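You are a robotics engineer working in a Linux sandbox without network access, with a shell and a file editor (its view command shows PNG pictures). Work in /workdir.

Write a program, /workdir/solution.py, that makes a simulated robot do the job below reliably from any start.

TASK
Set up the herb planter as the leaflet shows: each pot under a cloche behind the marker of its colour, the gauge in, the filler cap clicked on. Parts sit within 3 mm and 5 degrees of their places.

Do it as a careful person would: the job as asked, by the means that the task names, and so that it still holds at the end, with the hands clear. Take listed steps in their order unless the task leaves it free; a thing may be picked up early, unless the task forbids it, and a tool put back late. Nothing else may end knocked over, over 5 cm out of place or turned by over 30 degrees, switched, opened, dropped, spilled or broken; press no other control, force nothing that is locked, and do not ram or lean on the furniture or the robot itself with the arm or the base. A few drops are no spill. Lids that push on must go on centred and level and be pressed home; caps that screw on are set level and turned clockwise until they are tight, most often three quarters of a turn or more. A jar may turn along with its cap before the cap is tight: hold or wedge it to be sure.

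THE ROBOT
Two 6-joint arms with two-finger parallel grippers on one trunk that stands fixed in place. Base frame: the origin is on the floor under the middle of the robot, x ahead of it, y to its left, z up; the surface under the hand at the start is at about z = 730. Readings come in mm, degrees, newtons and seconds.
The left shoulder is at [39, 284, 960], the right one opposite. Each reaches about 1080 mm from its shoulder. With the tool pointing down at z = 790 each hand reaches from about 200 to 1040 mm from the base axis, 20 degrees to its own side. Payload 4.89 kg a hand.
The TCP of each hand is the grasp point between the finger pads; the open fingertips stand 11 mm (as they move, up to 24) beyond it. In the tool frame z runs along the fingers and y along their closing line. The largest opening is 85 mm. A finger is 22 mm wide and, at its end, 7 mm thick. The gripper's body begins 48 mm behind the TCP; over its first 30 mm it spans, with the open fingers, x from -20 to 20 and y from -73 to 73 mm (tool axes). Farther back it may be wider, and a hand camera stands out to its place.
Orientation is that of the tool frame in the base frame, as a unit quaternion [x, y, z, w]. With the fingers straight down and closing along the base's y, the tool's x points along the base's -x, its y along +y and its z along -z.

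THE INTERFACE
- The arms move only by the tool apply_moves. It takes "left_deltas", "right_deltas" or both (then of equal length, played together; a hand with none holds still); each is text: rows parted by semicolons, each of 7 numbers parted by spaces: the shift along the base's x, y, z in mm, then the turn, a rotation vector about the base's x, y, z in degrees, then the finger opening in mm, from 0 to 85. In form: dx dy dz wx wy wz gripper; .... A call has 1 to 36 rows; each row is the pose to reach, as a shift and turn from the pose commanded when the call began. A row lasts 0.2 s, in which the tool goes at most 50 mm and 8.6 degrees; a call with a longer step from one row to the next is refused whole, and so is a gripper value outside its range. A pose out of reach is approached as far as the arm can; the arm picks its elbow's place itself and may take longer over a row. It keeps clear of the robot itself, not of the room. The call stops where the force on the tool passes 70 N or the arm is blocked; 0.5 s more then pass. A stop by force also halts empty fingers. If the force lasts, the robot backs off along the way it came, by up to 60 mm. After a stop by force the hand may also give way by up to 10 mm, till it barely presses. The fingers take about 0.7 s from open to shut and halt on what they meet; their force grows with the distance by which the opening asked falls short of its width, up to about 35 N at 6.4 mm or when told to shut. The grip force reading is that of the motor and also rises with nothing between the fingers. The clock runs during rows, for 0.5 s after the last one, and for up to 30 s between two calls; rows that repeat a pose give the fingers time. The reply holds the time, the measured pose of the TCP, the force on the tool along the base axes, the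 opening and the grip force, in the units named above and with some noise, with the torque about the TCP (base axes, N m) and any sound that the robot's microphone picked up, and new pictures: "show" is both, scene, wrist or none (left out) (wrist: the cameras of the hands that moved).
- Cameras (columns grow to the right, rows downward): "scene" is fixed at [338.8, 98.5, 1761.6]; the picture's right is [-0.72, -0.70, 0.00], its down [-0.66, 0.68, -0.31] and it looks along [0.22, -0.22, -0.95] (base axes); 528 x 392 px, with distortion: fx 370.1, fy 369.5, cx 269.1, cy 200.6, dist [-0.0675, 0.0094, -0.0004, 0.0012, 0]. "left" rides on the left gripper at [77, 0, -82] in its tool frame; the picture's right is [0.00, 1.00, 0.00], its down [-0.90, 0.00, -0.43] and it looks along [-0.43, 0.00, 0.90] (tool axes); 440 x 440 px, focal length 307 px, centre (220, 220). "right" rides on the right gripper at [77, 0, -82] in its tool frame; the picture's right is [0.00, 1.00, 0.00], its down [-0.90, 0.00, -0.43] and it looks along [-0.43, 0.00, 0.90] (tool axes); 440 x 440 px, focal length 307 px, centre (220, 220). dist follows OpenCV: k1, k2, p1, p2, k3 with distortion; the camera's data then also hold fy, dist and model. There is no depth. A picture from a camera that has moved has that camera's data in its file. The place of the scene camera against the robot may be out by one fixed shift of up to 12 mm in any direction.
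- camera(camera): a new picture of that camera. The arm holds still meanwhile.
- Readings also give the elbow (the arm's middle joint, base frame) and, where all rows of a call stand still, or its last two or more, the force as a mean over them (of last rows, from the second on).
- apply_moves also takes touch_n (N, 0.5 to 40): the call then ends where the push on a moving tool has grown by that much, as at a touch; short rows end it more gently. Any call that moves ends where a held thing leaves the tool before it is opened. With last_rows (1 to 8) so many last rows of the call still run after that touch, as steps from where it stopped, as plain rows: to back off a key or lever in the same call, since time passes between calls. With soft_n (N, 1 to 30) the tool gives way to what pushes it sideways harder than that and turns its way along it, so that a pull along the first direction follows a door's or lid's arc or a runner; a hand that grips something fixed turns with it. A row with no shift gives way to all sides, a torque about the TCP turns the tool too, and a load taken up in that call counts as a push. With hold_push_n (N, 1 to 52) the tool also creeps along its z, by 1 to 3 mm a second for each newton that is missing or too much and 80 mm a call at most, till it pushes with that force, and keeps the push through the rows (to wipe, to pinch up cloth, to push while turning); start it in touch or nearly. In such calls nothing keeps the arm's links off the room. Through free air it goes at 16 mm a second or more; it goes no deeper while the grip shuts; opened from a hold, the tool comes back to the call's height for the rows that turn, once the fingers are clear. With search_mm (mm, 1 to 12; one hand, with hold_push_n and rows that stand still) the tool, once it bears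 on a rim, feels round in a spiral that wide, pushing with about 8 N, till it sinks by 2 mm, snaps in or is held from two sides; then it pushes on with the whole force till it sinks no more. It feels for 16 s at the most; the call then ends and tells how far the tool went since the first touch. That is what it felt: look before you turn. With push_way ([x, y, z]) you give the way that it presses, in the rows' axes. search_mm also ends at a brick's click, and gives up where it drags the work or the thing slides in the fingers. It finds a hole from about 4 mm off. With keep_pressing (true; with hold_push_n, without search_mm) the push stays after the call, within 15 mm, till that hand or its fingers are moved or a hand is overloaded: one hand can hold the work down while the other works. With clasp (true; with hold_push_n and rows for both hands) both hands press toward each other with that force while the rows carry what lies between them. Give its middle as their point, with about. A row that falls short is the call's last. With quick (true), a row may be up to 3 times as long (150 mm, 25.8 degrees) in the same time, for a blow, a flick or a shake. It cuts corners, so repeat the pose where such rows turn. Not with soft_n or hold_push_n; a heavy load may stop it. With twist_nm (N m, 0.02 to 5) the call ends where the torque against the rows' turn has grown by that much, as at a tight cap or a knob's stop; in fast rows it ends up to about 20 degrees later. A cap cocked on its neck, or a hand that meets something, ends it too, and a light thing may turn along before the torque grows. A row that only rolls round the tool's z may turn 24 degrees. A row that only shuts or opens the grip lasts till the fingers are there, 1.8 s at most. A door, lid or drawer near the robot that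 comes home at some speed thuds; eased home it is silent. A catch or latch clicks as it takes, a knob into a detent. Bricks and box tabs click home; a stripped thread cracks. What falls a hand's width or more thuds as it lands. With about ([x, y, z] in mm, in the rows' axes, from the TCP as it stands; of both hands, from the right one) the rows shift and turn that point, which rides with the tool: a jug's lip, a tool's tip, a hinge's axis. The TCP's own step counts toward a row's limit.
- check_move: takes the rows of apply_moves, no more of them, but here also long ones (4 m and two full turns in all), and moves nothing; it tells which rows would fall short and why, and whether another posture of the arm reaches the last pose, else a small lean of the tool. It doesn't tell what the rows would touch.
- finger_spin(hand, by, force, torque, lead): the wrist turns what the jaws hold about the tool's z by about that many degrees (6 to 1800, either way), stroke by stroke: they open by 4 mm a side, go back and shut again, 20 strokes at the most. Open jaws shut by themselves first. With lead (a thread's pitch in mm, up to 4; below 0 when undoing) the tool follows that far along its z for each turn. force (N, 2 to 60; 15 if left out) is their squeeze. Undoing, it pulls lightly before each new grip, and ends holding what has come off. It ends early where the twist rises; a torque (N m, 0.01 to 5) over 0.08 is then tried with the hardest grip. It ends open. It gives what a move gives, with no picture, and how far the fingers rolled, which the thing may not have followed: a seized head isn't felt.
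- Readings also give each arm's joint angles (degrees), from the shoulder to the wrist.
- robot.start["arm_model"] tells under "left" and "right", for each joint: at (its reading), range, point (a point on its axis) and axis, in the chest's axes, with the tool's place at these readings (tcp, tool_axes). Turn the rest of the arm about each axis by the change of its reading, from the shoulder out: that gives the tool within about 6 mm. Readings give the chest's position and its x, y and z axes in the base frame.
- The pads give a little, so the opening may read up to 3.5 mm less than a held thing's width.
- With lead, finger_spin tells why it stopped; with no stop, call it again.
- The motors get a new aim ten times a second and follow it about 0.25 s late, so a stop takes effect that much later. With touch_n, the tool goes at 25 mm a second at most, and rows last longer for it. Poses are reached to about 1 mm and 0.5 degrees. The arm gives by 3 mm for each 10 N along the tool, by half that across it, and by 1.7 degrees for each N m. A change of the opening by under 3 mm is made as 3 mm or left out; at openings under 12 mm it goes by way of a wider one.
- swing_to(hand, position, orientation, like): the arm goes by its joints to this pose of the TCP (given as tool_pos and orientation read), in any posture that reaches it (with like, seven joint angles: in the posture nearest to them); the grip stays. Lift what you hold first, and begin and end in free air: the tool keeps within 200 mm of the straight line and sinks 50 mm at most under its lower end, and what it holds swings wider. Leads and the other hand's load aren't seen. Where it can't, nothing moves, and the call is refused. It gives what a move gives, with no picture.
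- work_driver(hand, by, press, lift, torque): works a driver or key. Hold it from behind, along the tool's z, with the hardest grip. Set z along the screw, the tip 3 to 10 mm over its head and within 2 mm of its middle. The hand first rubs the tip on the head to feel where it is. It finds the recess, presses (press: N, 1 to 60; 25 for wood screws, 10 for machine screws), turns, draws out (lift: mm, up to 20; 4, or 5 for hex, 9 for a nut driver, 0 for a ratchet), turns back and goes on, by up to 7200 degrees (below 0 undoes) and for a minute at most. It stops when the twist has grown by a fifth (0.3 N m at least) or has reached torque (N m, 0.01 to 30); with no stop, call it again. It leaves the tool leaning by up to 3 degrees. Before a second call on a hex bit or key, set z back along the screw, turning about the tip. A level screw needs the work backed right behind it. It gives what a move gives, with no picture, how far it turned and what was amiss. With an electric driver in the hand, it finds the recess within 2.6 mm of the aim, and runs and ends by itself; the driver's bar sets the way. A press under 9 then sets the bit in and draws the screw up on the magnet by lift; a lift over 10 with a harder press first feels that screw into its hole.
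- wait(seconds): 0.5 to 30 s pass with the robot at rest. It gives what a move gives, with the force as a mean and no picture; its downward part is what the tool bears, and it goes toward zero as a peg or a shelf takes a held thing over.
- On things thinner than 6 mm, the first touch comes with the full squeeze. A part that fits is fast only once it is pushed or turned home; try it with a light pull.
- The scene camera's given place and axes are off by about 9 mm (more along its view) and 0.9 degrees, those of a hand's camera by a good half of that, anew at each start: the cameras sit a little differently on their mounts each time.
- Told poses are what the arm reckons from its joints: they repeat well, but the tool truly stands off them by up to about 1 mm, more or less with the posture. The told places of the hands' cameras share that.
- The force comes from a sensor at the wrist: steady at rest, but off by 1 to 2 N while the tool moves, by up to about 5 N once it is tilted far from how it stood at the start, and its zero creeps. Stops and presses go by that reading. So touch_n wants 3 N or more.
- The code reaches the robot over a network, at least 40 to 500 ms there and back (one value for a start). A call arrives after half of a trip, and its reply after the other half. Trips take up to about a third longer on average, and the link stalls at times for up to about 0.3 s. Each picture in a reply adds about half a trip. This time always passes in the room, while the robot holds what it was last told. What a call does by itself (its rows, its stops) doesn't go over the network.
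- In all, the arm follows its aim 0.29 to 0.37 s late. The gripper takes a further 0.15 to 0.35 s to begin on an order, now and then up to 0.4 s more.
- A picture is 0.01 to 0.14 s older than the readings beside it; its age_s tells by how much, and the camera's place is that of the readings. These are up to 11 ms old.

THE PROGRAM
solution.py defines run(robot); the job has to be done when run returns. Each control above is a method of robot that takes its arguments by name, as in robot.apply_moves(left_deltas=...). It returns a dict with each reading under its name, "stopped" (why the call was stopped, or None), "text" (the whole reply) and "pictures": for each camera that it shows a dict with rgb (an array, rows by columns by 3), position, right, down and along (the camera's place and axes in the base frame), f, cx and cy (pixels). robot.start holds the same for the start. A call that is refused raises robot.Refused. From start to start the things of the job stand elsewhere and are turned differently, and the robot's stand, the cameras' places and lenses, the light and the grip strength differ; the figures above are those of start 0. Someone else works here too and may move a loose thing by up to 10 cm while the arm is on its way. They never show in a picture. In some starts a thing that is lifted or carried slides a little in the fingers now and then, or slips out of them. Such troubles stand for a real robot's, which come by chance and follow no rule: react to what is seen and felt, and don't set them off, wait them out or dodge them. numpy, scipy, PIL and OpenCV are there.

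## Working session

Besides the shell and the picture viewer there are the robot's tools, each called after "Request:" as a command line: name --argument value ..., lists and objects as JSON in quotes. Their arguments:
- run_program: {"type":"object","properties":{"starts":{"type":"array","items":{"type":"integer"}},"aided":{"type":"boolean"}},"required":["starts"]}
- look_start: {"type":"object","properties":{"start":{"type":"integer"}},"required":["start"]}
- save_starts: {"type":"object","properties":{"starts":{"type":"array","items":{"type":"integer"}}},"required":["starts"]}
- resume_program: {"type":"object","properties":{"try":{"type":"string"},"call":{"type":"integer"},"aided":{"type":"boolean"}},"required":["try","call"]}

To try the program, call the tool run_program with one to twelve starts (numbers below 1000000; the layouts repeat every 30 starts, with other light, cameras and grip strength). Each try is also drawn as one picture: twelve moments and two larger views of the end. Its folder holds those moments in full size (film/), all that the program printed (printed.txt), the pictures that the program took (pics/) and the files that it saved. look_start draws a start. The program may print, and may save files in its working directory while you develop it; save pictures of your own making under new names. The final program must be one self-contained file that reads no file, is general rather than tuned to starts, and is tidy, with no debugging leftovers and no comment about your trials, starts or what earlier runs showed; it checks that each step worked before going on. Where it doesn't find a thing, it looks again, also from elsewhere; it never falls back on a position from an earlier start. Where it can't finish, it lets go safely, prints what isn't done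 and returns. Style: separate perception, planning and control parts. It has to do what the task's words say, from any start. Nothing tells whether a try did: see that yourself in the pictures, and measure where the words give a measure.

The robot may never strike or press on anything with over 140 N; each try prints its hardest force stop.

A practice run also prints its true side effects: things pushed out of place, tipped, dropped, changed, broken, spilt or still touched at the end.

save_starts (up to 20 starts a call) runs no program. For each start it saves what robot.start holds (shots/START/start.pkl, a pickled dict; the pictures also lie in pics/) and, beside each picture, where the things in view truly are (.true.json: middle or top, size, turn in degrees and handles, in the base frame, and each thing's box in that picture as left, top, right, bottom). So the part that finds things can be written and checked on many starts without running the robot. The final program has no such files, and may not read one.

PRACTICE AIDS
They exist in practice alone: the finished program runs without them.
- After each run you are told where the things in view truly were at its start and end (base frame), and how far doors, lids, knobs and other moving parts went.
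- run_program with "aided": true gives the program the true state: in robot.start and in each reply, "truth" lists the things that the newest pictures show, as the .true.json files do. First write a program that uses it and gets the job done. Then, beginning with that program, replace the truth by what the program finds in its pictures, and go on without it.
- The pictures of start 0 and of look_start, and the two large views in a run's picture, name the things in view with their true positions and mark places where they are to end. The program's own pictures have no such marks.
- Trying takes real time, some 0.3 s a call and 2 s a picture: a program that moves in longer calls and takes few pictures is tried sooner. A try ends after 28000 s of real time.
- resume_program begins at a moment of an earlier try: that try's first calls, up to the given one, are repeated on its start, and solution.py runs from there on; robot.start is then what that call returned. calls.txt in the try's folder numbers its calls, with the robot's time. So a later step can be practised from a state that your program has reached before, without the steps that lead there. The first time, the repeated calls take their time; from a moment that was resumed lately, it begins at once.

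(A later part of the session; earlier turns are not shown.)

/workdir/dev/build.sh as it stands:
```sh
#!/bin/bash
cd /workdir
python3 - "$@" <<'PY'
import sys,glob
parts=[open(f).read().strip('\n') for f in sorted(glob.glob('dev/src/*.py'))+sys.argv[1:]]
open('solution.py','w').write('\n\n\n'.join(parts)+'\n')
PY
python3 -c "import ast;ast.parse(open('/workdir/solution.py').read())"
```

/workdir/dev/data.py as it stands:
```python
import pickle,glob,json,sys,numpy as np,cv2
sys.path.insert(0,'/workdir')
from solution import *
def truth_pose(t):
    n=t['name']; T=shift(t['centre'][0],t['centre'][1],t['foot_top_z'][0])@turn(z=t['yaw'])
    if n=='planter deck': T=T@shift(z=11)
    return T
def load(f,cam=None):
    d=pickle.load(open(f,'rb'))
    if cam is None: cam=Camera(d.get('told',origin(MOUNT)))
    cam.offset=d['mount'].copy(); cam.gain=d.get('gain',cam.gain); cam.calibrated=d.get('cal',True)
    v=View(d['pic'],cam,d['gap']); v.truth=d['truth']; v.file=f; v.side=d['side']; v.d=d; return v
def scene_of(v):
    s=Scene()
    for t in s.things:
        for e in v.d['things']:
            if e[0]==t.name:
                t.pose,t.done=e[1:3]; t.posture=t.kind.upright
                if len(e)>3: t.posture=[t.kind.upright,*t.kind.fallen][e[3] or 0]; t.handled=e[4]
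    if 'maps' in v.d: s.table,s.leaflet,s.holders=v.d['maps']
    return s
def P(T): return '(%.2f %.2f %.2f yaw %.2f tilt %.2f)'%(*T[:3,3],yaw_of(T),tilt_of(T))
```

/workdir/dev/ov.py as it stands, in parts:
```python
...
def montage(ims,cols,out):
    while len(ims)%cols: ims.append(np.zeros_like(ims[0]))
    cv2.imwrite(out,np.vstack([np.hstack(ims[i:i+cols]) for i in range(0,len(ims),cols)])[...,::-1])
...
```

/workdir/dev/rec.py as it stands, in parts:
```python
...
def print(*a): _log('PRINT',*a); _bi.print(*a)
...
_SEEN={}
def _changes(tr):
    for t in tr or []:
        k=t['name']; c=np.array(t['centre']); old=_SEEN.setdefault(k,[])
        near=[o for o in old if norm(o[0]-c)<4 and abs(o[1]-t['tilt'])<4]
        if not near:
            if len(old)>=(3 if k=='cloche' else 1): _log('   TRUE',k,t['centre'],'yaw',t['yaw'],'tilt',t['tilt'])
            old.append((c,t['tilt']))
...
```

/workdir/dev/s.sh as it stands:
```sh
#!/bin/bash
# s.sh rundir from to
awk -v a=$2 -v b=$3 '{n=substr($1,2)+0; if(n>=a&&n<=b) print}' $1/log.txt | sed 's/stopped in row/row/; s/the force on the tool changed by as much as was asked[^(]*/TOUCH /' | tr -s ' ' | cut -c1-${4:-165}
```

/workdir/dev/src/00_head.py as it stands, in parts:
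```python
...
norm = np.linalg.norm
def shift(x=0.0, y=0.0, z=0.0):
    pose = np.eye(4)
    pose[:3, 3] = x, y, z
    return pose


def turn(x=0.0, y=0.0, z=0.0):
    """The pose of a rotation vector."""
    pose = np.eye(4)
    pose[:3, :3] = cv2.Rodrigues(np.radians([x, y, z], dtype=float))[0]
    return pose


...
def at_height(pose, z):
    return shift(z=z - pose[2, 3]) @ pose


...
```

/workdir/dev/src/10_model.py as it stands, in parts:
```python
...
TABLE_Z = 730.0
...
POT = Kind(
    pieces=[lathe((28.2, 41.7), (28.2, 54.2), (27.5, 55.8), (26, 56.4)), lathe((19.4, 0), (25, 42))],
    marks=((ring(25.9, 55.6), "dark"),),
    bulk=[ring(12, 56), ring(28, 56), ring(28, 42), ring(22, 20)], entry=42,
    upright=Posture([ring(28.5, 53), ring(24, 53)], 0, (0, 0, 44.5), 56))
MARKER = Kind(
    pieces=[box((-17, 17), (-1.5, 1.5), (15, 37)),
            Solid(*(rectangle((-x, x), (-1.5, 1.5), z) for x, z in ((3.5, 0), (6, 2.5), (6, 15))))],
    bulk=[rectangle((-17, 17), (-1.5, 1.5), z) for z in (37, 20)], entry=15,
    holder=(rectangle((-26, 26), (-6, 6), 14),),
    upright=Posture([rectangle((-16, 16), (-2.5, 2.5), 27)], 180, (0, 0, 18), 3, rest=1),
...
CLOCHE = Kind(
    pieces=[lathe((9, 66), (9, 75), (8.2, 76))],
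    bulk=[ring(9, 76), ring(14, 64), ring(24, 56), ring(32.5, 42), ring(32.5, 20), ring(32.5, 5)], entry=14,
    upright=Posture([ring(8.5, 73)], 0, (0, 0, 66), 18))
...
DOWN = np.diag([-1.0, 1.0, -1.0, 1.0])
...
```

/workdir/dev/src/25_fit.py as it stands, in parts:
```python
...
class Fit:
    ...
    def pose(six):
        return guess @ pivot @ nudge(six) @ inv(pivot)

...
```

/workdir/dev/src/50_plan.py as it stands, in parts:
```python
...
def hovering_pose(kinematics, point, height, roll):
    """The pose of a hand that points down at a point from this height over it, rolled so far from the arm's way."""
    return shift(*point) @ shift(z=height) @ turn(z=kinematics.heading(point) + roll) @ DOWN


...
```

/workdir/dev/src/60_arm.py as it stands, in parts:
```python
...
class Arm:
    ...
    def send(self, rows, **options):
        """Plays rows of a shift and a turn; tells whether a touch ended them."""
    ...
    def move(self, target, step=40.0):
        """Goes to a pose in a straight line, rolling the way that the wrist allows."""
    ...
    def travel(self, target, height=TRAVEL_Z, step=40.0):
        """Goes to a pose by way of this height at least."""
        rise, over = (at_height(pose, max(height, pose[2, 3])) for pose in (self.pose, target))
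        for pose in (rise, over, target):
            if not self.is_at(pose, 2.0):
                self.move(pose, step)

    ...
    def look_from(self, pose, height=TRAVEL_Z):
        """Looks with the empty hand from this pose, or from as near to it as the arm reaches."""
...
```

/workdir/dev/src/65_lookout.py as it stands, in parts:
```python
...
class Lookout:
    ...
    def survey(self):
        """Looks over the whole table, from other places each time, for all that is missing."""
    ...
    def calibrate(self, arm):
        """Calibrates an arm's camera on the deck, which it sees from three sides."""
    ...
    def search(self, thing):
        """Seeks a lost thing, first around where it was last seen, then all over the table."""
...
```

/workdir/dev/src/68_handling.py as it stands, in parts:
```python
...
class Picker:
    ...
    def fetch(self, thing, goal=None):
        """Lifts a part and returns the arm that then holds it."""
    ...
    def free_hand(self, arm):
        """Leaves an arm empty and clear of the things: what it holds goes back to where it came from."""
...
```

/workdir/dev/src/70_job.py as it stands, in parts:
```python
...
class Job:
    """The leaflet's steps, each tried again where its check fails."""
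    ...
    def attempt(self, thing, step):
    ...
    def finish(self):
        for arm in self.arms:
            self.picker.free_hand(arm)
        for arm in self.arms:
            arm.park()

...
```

```bash
cd /workdir && cat > dev/e.sh <<'E'
#!/bin/bash
# events of a run
grep -E "PRINT|TRUE|left the tool|FEEL|felt|NOTSUNK|SEAT\?" $1/log.txt | sed 's/stopped in row/row/; s/the commanded pose is now[^(]*//' | tr -s ' ' | cut -c1-${2:-170}
E
chmod +x dev/e.sh; dev/e.sh runs/015_start2; echo; dev/e.sh runs/015_start13 | head -70
```

```text
[47 98s] TRUE planter trough [490.0, -163.0, 759.0] yaw 90.0 tilt 0
[81 165s] TRUE planter deck [603.0, -254.0, 901.0] yaw -90.0 tilt 0
[94 190s] TRUE planter deck [490.0, -164.0, 794.0] yaw -91.0 tilt 0
[125 259s] TRUE filler cap [511.0, -281.0, 858.0] yaw -138.0 tilt 0
[127 262s] TRUE filler cap [511.0, -280.0, 822.0] yaw -137.0 tilt 0
[134 273s] TRUE filler cap [511.0, -281.0, 802.0] yaw -137.0 tilt 0
[176 354s] TRUE red basil pot [499.0, -72.0, 877.0] yaw -60.0 tilt 0
[178 356s] TRUE red basil pot [500.0, -72.0, 829.0] yaw -61.0 tilt 0
[185 370s] TRUE red basil pot [501.0, -72.0, 778.0] yaw -61.0 tilt 0
[191 380s] SEAT? the red pot [46] [ 0.5 -0.6 2.5] [ 0. 0. -0.] 0.99/167/0.1 err [-0.6 -0.2 2.5]
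[211 421s] TRUE yellow chives pot [500.0, -148.0, 877.0] yaw -61.0 tilt 0
[213 424s] TRUE yellow chives pot [499.0, -147.0, 829.0] yaw -61.0 tilt 0
[220 437s] TRUE yellow chives pot [500.0, -148.0, 778.0] yaw -61.0 tilt 0
[245 482s] TRUE blue parsley pot [499.0, -224.0, 877.0] yaw -172.0 tilt 0
[247 485s] TRUE blue parsley pot [499.0, -224.0, 826.0] yaw -170.0 tilt 0
[254 499s] TRUE blue parsley pot [499.0, -224.0, 778.0] yaw -170.0 tilt 0
[281 551s] TRUE red basil marker [449.0, -71.0, 868.0] yaw -91.0 tilt 0
[283 553s] TRUE red basil marker [448.0, -71.0, 836.0] yaw -91.0 tilt 0
[290 565s] TRUE red basil marker [449.0, -71.0, 812.0] yaw -91.0 tilt 0
[317 615s] TRUE yellow chives marker [449.0, -147.0, 871.0] yaw -91.0 tilt 0
[319 617s] TRUE yellow chives marker [448.0, -148.0, 835.0] yaw -91.0 tilt 0
[326 629s] TRUE yellow chives marker [449.0, -148.0, 812.0] yaw -91.0 tilt 0
[353 679s] TRUE blue parsley marker [448.0, -224.0, 871.0] yaw -91.0 tilt 0
[355 682s] TRUE blue parsley marker [447.0, -223.0, 835.0] yaw -91.0 tilt 0
[362 693s] TRUE blue parsley marker [448.0, -224.0, 812.0] yaw -91.0 tilt 1
[388 743s] TRUE water gauge [469.0, -280.0, 895.0] yaw -107.0 tilt 0
[390 746s] TRUE water gauge [469.0, -281.0, 852.0] yaw -107.0 tilt 0
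[397 761s] TRUE water gauge [468.0, -281.0, 789.0] yaw -108.0 tilt 0
[422 813s] TRUE cloche [501.0, -73.0, 892.0] yaw -31.0 tilt 0
[424 816s] TRUE cloche [500.0, -72.0, 853.0] yaw -31.0 tilt 0
[430 826s] TRUE cloche [501.0, -72.0, 830.0] yaw -31.0 tilt 0
[455 874s] TRUE cloche [500.0, -148.0, 928.0] yaw 26.0 tilt 0
[457 877s] TRUE cloche [500.0, -148.0, 853.0] yaw 26.0 tilt 0
[464 889s] TRUE cloche [500.0, -148.0, 830.0] yaw 26.0 tilt 0
[489 936s] TRUE cloche [499.0, -224.0, 928.0] yaw -45.0 tilt 0
[491 940s] TRUE cloche [499.0, -224.0, 853.0] yaw -45.0 tilt 1
[498 952s] TRUE cloche [498.0, -224.0, 830.0] yaw -46.0 tilt 0
[508 971s] PRINT The planter is set up.

[49 96s] TRUE planter trough [552.0, -21.0, 759.0] yaw -90.0 tilt 0
[85 161s] TRUE planter deck [664.0, -112.0, 914.0] yaw -91.0 tilt 0
[98 183s] TRUE planter deck [552.0, -21.0, 794.0] yaw -90.0 tilt 0
[125 240s] STOP row 7 (left hand): the held thing left the tool; (882.4 64.5 876.7 yaw -22.8 tilt 7.0) [ 0.1 -0.2 0.5] gap 0.0
[125 240s] PRINT the filler cap: it slipped out of the fingers
[130 249s] TRUE filler cap [977.0, 54.0, 748.0] yaw -165.0 tilt 180
[151 286s] TRUE filler cap [572.0, -138.0, 857.0] yaw 165.0 tilt 180
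[153 288s] TRUE filler cap [572.0, -137.0, 821.0] yaw 165.0 tilt 180
[157 294s] FEEL from (567.8 -133.1 832.0 yaw -44.8 tilt 20.9)
[158 311s] felt [ 0.3 -0.9 -0.3] [ 0.02 -1.36 9.79] time: 311.2 left_tool_pos: [568.1, -134.0, 831.7] left_orientation: [0.381, 0.906, -0.073, 0.171] left_contact_force: 
[159 311s] TRUE filler cap [573.0, -140.0, 813.0] yaw 165.0 tilt 180
[159 311s] PRINT the filler cap: the deck is not where it was
[208 415s] FEEL from (568.0 -132.3 831.9 yaw -45.4 tilt 20.9)
[209 432s] felt [ 0.7 -0.3 -0.1] [ 0.02 -1.46 9.69] time: 432.0 left_tool_pos: [568.7, -132.6, 831.8] left_orientation: [0.383, 0.905, -0.071, 0.171] left_contact_force: 
[210 432s] NOTSUNK the filler cap [ 0.9 0.6 11.8] F [ 0.02 -1.46 9.69]
[219 443s] FEEL from (567.0 -133.0 831.9 yaw -46.2 tilt 20.8)
[220 461s] felt [ 0.8 -0.4 -0.2] [ 0.11 -1.42 9.73] time: 460.9 left_tool_pos: [567.8, -133.4, 831.7] left_orientation: [0.389, 0.903, -0.07, 0.17] left_contact_force: [2
[221 461s] PRINT the filler cap: the deck is not where it was
[266 558s] PRINT the filler cap: the deck is not where it was
[311 655s] PRINT the filler cap: the deck is not where it was
[349 738s] TRUE red basil pot [562.0, 69.0, 877.0] yaw -60.0 tilt 0
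[351 741s] TRUE red basil pot [561.0, 70.0, 829.0] yaw -60.0 tilt 0
[358 754s] TRUE red basil pot [562.0, 70.0, 778.0] yaw -60.0 tilt 0
[364 762s] SEAT? the red pot [86] [ 0.3 -0.5 3. ] [ 0. -0. -0.] 0.96/162/0.1 err [-1.6 0.2 3. ]
[391 818s] TRUE yellow chives pot [562.0, -5.0, 877.0] yaw -56.0 tilt 0
[393 821s] TRUE yellow chives pot [561.0, -5.0, 829.0] yaw -56.0 tilt 0
[400 833s] TRUE yellow chives pot [561.0, -5.0, 778.0] yaw -56.0 tilt 0
[426 876s] TRUE blue parsley pot [561.0, -83.0, 877.0] yaw -46.0 tilt 0
[428 879s] TRUE blue parsley pot [561.0, -81.0, 829.0] yaw -47.0 tilt 0
[435 892s] TRUE blue parsley pot [562.0, -81.0, 778.0] yaw -46.0 tilt 0
[459 936s] TRUE red basil marker [509.0, 71.0, 866.0] yaw -90.0 tilt 0
[461 938s] TRUE red basil marker [510.0, 70.0, 835.0] yaw -90.0 tilt 1
[468 948s] TRUE red basil marker [510.0, 70.0, 812.0] yaw -90.0 tilt 0
[494 991s] TRUE yellow chives marker [509.0, -5.0, 871.0] yaw -90.0 tilt 0
[496 993s] TRUE yellow chives marker [509.0, -5.0, 837.0] yaw -90.0 tilt 0
[503 1004s] TRUE yellow chives marker [510.0, -6.0, 812.0] yaw -90.0 tilt 0
[529 1047s] TRUE blue parsley marker [509.0, -81.0, 872.0] yaw -90.0 tilt 0
[531 1049s] TRUE blue parsley marker [509.0, -82.0, 835.0] yaw -90.0 tilt 0
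[538 1060s] TRUE blue parsley marker [509.0, -82.0, 812.0] yaw -90.0 tilt 0
[560 1098s] TRUE water gauge [530.0, -139.0, 895.0] yaw -119.0 tilt 0
[562 1100s] TRUE water gauge [530.0, -139.0, 853.0] yaw -119.0 tilt 0
[569 1114s] TRUE water gauge [531.0, -138.0, 789.0] yaw -119.0 tilt 0
[591 1151s] STOP row 6 (right hand): the held thing left the tool; (748.6 -603.2 944.2 yaw -14.8 tilt 0.4) [1.2 1.4 1.3] gap 0.0
[591 1151s] PRINT cloche 1: it slipped out of the fingers
[596 1159s] TRUE cloche [753.0, -597.0, 778.0] yaw -93.0 tilt 0
[610 1182s] STOP row 5 (right hand): the held thing left the tool; (752.4 -595.9 852.1 yaw -15.1 tilt 0.4) [0.4 1.3 0.1] gap 0.0
[610 1182s] PRINT cloche 1: it slipped out of the fingers
[638 1231s] TRUE cloche [562.0, 71.0, 892.0] yaw -35.0 tilt 0
[640 1234s] TRUE cloche [561.0, 70.0, 854.0] yaw -34.0 tilt 1
[647 1244s] TRUE cloche [562.0, 70.0, 830.0] yaw -34.0 tilt 0
[669 1281s] STOP row 8 (right hand): the held thing left the tool; (936.4 -603.2 980.7 yaw -15.3 tilt 7.1) [-0.2 1.3 1. ] gap 0.0
[669 1281s] PRINT cloche 2: it slipped out of the fingers
[674 1289s] TRUE cloche [917.0, -563.0, 778.0] yaw -93.0 tilt 0
[691 1315s] STOP row 5 (right hand): the held thing left the tool; (915.9 -562.1 852.6 yaw -15.2 tilt 0.3) [-0.4 0.4 0.5] gap 0.0
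[691 1315s] PRINT cloche 2: it slipped out of the fingers
[719 1365s] TRUE cloche [562.0, -6.0, 929.0] yaw -36.0 tilt 0
[721 1368s] TRUE cloche [562.0, -6.0, 853.0] yaw -36.0 tilt 0
[728 1378s] TRUE cloche [562.0, -6.0, 830.0] yaw -36.0 tilt 0
[754 1423s] TRUE cloche [562.0, -82.0, 927.0] yaw 40.0 tilt 0
[756 1426s] TRUE cloche [562.0, -81.0, 852.0] yaw 40.0 tilt 0
[763 1436s] TRUE cloche [562.0, -81.0, 830.0] yaw 39.0 tilt 0
[797 1499s] TRUE filler cap [573.0, -139.0, 898.0] yaw -15.0 tilt 180
[803 1508s] FEEL from (576.1 -144.1 832.5 yaw 119.7 tilt 20.7)
[804 1525s] felt [ 0.5 -1. -0.1] [0.73 0.09 7.2 ] time: 1525.2 left_tool_pos: [576.6, -145.1, 832.4] left_orientation: [0.848, -0.498, -0.157, -0.093] left_contact_force:
[805 1525s] NOTSUNK the filler cap [-1.3 -0.5 12.3] F [0.73 0.09 7.2 ]
[814 1538s] FEEL from (575.7 -144.3 832.4 yaw 119.3 tilt 20.8)
[815 1555s] felt [ 1. -0.5 -0.1] [0.6 0.18 7.26] time: 1555.0 left_tool_pos: [576.7, -144.8, 832.3] left_orientation: [0.846, -0.501, -0.156, -0.093] left_contact_force: 
[816 1555s] NOTSUNK the filler cap [-1.3 -0.7 12.2] F [0.6 0.18 7.26]
[825 1568s] FEEL from (576.3 -144.1 832.2 yaw 119.9 tilt 20.9)
[826 1585s] felt [ 0.5 -0.5 0. ] [0.58 0.18 7.15] time: 1585.2 left_tool_pos: [576.8, -144.6, 832.2] left_orientation: [0.849, -0.495, -0.155, -0.095] left_contact_force:
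```

```bash
cd /workdir && dev/s.sh runs/015_start13 126 161 | head -50; python - <<'E'
import sys; sys.path.insert(0,'/workdir/dev')
from ov import *
import re
ns=[int(m.group(2)) for m in re.finditer(r'\[(\d+) \d+s\] look v(\d+)',open('runs/015_start13/log.txt').read()) if 126<=int(m.group(1))<=160]
print(ns)
ims=[load('runs/015_start13/v%03d.pkl'%n).raw for n in (ns[0],ns[2],ns[4],ns[-3],ns[-2],ns[-1])]
montage(ims,3,'/tmp/b.png')
E
```

```text
[130 249s] look v034 left (856.0 75.7 969.3 yaw -73.4 tilt 0.1) gap 85.2
[130 249s] TRUE filler cap [977.0, 54.0, 748.0] yaw -165.0 tilt 180
[132 254s] look v035 left (857.4 75.3 970.8 yaw 26.7 tilt 0.1) gap 85.2
[132 254s] fit the filler cap p0 [34, 35] (977.0 53.9 740.0 yaw -0.0 tilt 0.0) 1.00/164/0.2 err [-0. -0.1 0.5] ttilt 180
[134 258s] look v036 left (970.0 55.8 929.7 yaw -14.8 tilt 20.8) gap 85.2
[134 258s] fit the filler cap p0 [36] (977.0 54.2 740.0 yaw -15.0 tilt 0.0) 1.00/82/0.2 err [0. 0.2 0.5] ttilt 180
[136 261s] look v037 left (971.0 56.4 822.3 yaw -15.2 tilt 21.3) gap 54.4
[136 261s] fit the filler cap p0 [36, 37] (977.0 54.0 740.0 yaw -15.0 tilt 0.0) 1.00/165/0.1 err [ 0. -0. 0.5] ttilt 180
[144 272s] look v038 left (970.0 55.6 767.8 yaw -15.1 tilt 21.0) gap 54.4
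[144 272s] fit the filler cap p0 [38] (977.0 53.8 740.0 yaw -15.0 tilt 0.0) 0.81/67/0.1 err [ 0. -0.2 0.5] ttilt 180
[146 274s] look v039 left (969.9 55.6 767.7 yaw -14.9 tilt 20.9) gap 30.0
[146 274s] bias the filler cap change [ 0.3 0.1 -0.3] [-0. 0.1 0. ] 0.91/52/0.1 GRASP err [-0.2 0.3 -0.5] ttilt 180 tilt 0
[151 286s] look v040 left (567.3 -133.2 876.9 yaw -45.3 tilt 21.0) gap 30.0
[151 286s] TRUE filler cap [572.0, -138.0, 857.0] yaw 165.0 tilt 180
[151 286s] held the filler cap change [ 0.3 0. -0.1] [ 0. 0.4 -0. ] 0.88/50/0.1 GRASP err [ 0.2 -0.5 0.6] ttilt 180 tilt 0
[151 286s] fit the deck p0 [40] (551.4 -20.3 792.0 yaw -90.3 tilt 0.0) 0.89/110/0.1 err [-0.6 0.7 0.5] yaw -0.3
[153 288s] look v041 left (567.7 -131.5 840.6 yaw -45.2 tilt 20.6) gap 30.0
[153 288s] TRUE filler cap [572.0, -137.0, 821.0] yaw 165.0 tilt 180
[153 288s] held the filler cap change [ 0.1 0. -0.1] [ 0. 0. -0.] 0.84/48/0.2 GRASP err [ 0.6 -0.3 0.6] ttilt 180 tilt 0
[153 288s] fit the deck p0 [41] (551.1 -20.6 792.0 yaw -90.1 tilt 0.0) 0.55/56/0.1 err [-0.9 0.4 0.5] yaw -0.1
[157 294s] STOP row 7 (left hand): TOUCH (567.8 -133.1 832.0 yaw -44.8 tilt 20.9) [ 0. -1.5 2.7] gap 30.0
[157 294s] FEEL from (567.8 -133.1 832.0 yaw -44.8 tilt 20.9)
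[158 311s] felt [ 0.3 -0.9 -0.3] [ 0.02 -1.36 9.79] time: 311.2 left_tool_pos: [568.1, -134.0, 831.7] left_orientation: [0.381, 0.906, -0.073, 0.171] left_contact_fo
[159 311s] look v042 left (568.1 -134.0 831.7 yaw -45.6 tilt 21.4) gap 30.0
[159 311s] TRUE filler cap [573.0, -140.0, 813.0] yaw 165.0 tilt 180
[159 311s] held the filler cap change [ 0.2 0. -0.1] [ 0. 0.2 -0. ] 0.89/51/0.1 GRASP err [ 0. 0.2 -0.3] ttilt 180 tilt 1
[159 311s] fit the deck p0 [42] (551.2 -20.6 792.0 yaw -90.2 tilt 0.0) 0.50/41/0.1 err [-0.8 0.4 0.5] yaw -0.2
[159 311s] fit the deck p0 [42] (551.2 -20.6 792.0 yaw -90.2 tilt 0.0) 0.51/42/0.1 err [-0.8 0.4 0.5] yaw -0.2
[159 311s] fit the deck p0 [42] (564.9 -20.0 792.0 yaw -103.4 tilt 0.0) 0.23/21/0.2 err [12.9 1. 0.5] yaw -13.4
[159 311s] fit the deck p0 [42] (550.6 -172.6 792.0 yaw -90.2 tilt 0.0) 0.30/39/0.1 err [ -1.4 -151.6 0.5] yaw -0.2
[159 311s] fit the deck p0 [42] (550.8 -96.6 792.0 yaw -90.3 tilt 0.0) 0.32/38/0.1 err [ -1.2 -75.6 0.5] yaw -0.3
[159 311s] PRINT the filler cap: the deck is not where it was
[34, 35, 36, 37, 38, 39, 40, 41, 42]
```

View /tmp/b.png

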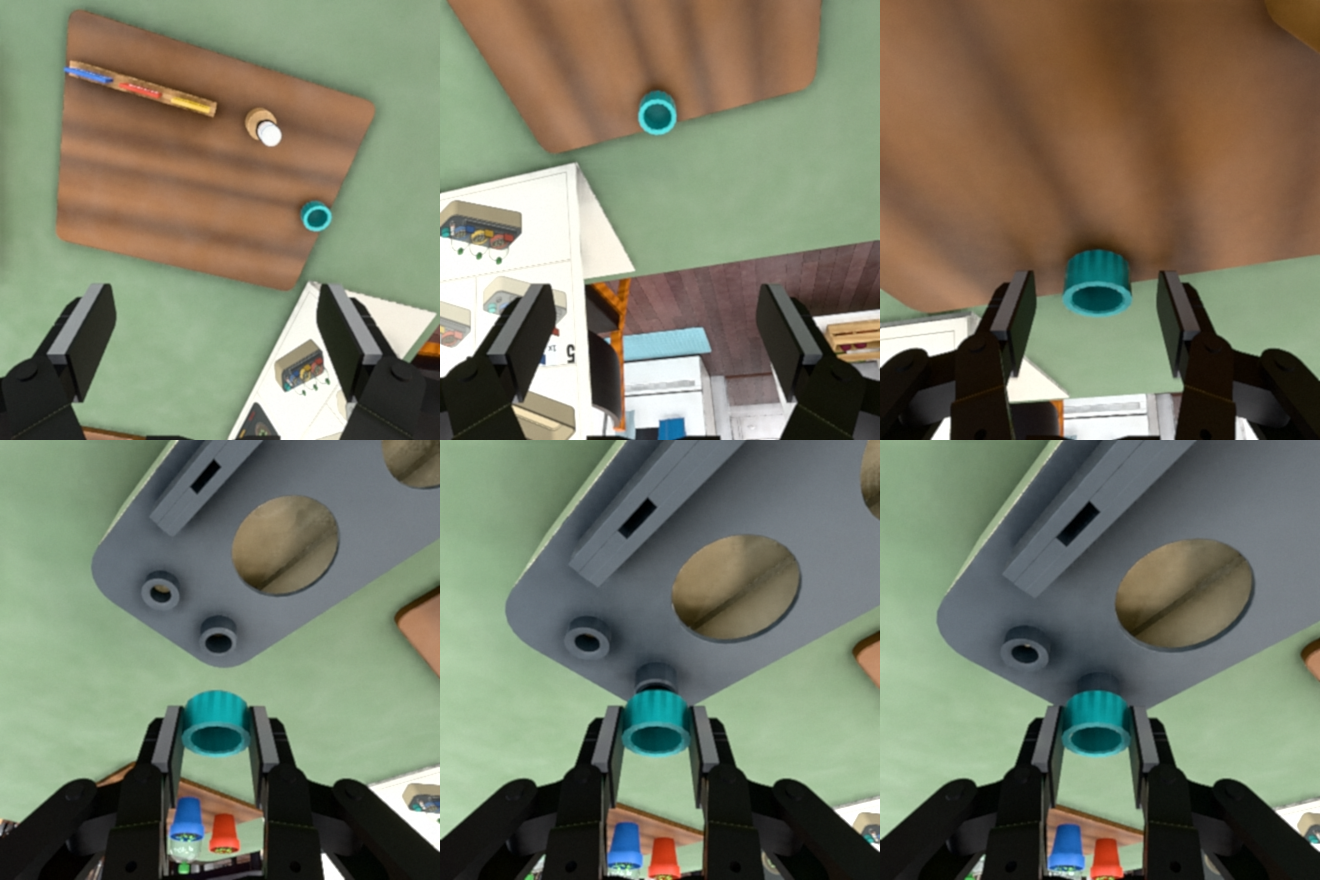

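```bash
cd /workdir
python - <<'E'
p='/workdir/dev/rec.py'; s=open(p).read()
s=s.replace("def _changes(tr):\n    for t in tr or []:\n","def _changes(tr):\n    if any(a.hold for a in getattr(_T['job'],'arms',[])): return\n    for t in tr or []:\n        if t['name']!='planter trough' and abs(t['centre'][2]-{'pot':778,'ker':811,'uge':788,'che':830,'cap':801.5,'eck':794}.get(t['name'][-3:],0))<1 and t['tilt']<2: continue\n")
open(p,'w').write(s)
E
cat > dev/x_drop.py <<'E'
def _truth_of(thing,near):
    key='cloche' if thing.kind is CLOCHE else thing.name.split()[-1]
    c=[t for t in _T['truth'] or [] if t['name'].endswith(key) and (thing.kind not in (POT,MARKER) or t['name'].startswith(thing.colour))]
    return min(c,key=lambda t:norm(np.array(t['centre'][:2])-near[:2])) if c else None
def run(robot):
    job=Job(robot); sc=job.scene; lk=job.lookout
    job.survey_views=lk.survey()
    job.attempt(sc.trough,job.draw_trough); job.attempt(sc.deck,job.install)
    for a in job.arms: lk.calibrate(a)
    x0=sc.trough.pose[0,3]+210
    plan=[(sc.cap,70,(x0,60)),(sc.gauge,0,(x0-20,-20)),(sc.pots[0],55,(x0+10,-150)),(sc.cloches[0],60,(x0+10,-270)),(sc.pots[1],0,(x0-120,-330)),(sc.pots[2],80,(x0-230,-330))]
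    for thing,lean,xy in plan:
        try:
            if thing.pose is None: lk.search(thing)
            arm=job.picker.fetch(thing)
            z=900 if lean==0 else 790
            tool=shift(*xy,960)@turn(z=90*(1 if arm.side=='right' else -1)*bool(lean))@DOWN
            arm.travel(tool,960)
            if lean:
                tool=shift(*xy,960)@turn(x=lean*(1 if arm.side=='right' else -1))@turn(z=-90*(1 if arm.side=='right' else -1))@DOWN
                arm.travel(shift(*xy,960)@turn(z=-90*(1 if arm.side=='right' else -1))@DOWN,960); arm.move(tool)
            arm.move(at_height(tool,z+ (30 if lean>65 else 0)))
            arm.hold=None; arm.opening=85
            arm.send([np.r_[0,12*k*(lean==0),0,0,0,0] for k in range(1,6)])
            arm.move(at_height(arm.pose,960))
            robot.wait(seconds=3)
            p=np.r_[xy,TABLE_Z]
            v=arm.look_from(hovering_pose(arm.kinematics,p,270,0)); t=_truth_of(thing,p)
            if t is None: print(thing.name,'not seen'); continue
            p=np.r_[t['centre'][:2],TABLE_Z]; ns=[]
            for h,r in ((240,-50),(240,50),(150,0),(150,90)):
                ns.append(arm.look_from(hovering_pose(arm.kinematics,p,h,r),TABLE_Z+h).n)
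            t=_truth_of(thing,p); print(thing.name,lean,ns,t['centre'],t['yaw'],t['tilt'],t['foot_top_z'])
        except Setback as e:
            print(thing.name,e)
            for a in job.arms: job.picker.free_hand(a)
    job.finish()
E
dev/build.sh dev/rec.py dev/x_drop.py
```

```text
(no output)
```

Request:
run_program --starts '[3,8]' --aided true

```text
start 3: the program ran to its end; ended at 775 s after 402 calls; force stops 0; side effects: none; picture: runs/016_start3/film.png
truly, at the start (base frame, mm): planter trough middle [711.0, -91.0, 759.0], turned -46.0 degrees; planter deck middle [792.0, 172.0, 753.0], turned -2.0 degrees; red basil pot middle [870.0, -331.0, 768.0], turned -73.0 degrees; red basil marker middle [724.0, 296.0, 759.0], turned -2.0 degrees; cloche middle [700.0, -455.0, 778.0], turned -90.0 degrees; yellow chives pot middle [700.0, -345.0, 768.0], turned -90.0 degrees; yellow chives marker middle [769.0, 294.0, 759.0], turned -2.0 degrees; cloche middle [795.0, -455.0, 778.0], turned -90.0 degrees; blue parsley pot middle [782.0, -338.0, 768.0], turned -173.0 degrees; blue parsley marker middle [679.0, 297.0, 759.0], turned -2.0 degrees; cloche middle [890.0, -455.0, 778.0], turned -90.0 degrees; water gauge middle [836.0, 292.0, 783.0], turned -92.0 degrees; filler cap middle [906.0, 290.0, 748.0], turned -92.0 degrees; planter deck board middle [793.0, 222.0, 750.0], turned -92.0 degrees
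truly, at the end (base frame, mm): 
the deck: it does not sit in its seat
the deck: the trough is not where it was
the deck: the trough is nowhere to be seen
the deck: the trough is nowhere to be seen
the deck: the trough is nowhere to be seen
the filler cap 70 [80, 81, 82, 83] [712.0, 73.0, 738.0] -12.0 180 [730.0, 747.0]
the gauge 0 [89, 90, 91, 92] [648.0, -50.0, 738.0] 87.0 86 [722.0, 754.0]
the red pot 55 [98, 99, 100, 101] [743.0, -134.0, 754.0] -173.0 78 [711.0, 798.0]
cloche 1 60 [107, 108, 109, 110] [725.0, -246.0, 759.0] 179.0 124 [709.0, 809.0]
the yellow pot not seen
the blue pot not seen

start 8: the program ran to its end; ended at 645 s after 314 calls; force stops 0; side effects: none; picture: runs/016_start8/film.png
truly, at the start (base frame, mm): planter trough middle [594.0, -152.0, 759.0], turned -42.0 degrees; planter deck middle [695.0, 100.0, 753.0], turned 0.0 degrees; red basil pot middle [790.0, -395.0, 768.0], turned -90.0 degrees; red basil marker middle [623.0, 222.0, 759.0], turned 0.0 degrees; cloche middle [600.0, -505.0, 778.0], turned -90.0 degrees; yellow chives pot middle [600.0, -395.0, 768.0], turned -90.0 degrees; yellow chives marker middle [668.0, 222.0, 759.0], turned 0.0 degrees; cloche middle [695.0, -505.0, 778.0], turned -90.0 degrees; blue parsley pot middle [695.0, -395.0, 768.0], turned -90.0 degrees; blue parsley marker middle [578.0, 222.0, 759.0], turned 0.0 degrees; cloche middle [790.0, -505.0, 778.0], turned -90.0 degrees; water gauge middle [735.0, 222.0, 783.0], turned -90.0 degrees; filler cap middle [805.0, 222.0, 748.0], turned -90.0 degrees; leaflet middle [960.0, -150.0, 863.0], turned -90.0 degrees; planter deck board middle [695.0, 150.0, 750.0], turned -90.0 degrees; herb pot board middle [695.0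, -450.0, 735.0], turned -90.0 degrees
truly, at the end (base frame, mm): planter trough middle [420.0, -20.0, 759.0], turned -90.0 degrees; planter deck middle [420.0, -20.0, 794.0], turned -90.0 degrees; red basil marker middle [623.0, 222.0, 759.0], turned 0.0 degrees; cloche middle [653.0, -246.0, 759.0], turned 175.0 degrees; yellow chives pot middle [424.0, -450.0, 758.0], turned 22.0 degrees; cloche middle [695.0, -505.0, 778.0], turned -90.0 degrees; blue parsley pot middle [401.0, -327.0, 754.0], turned 179.0 degrees; blue parsley marker middle [578.0, 222.0, 759.0], turned 0.0 degrees; cloche middle [790.0, -505.0, 778.0], turned -90.0 degrees; water gauge middle [512.0, -39.0, 738.0], turned 93.0 degrees; filler cap middle [632.0, 82.0, 748.0], turned -17.0 degrees; herb pot board middle [695.0, -450.0, 735.0], turned -90.0 degrees
the filler cap 70 [34, 35, 36, 37] [630.0, 78.0, 748.0] -15.0 180 [740.0, 757.0]
the gauge 0 [43, 44, 45, 46] [512.0, -39.0, 738.0] 93.0 86 [725.0, 751.0]
the red pot 55 [52, 53, 54, 55] [640.0, -141.0, 754.0] -180.0 78 [721.0, 788.0]
cloche 1 60 [61, 62, 63, 64] [653.0, -246.0, 759.0] 175.0 124 [704.0, 814.0]
the yellow pot 0 [70, 71, 72, 73] [422.0, -439.0, 758.0] 23.0 180 [730.0, 786.0]
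the blue pot 80 [79, 80, 81, 82] [401.0, -327.0, 754.0] 179.0 78 [721.0, 788.0]
```

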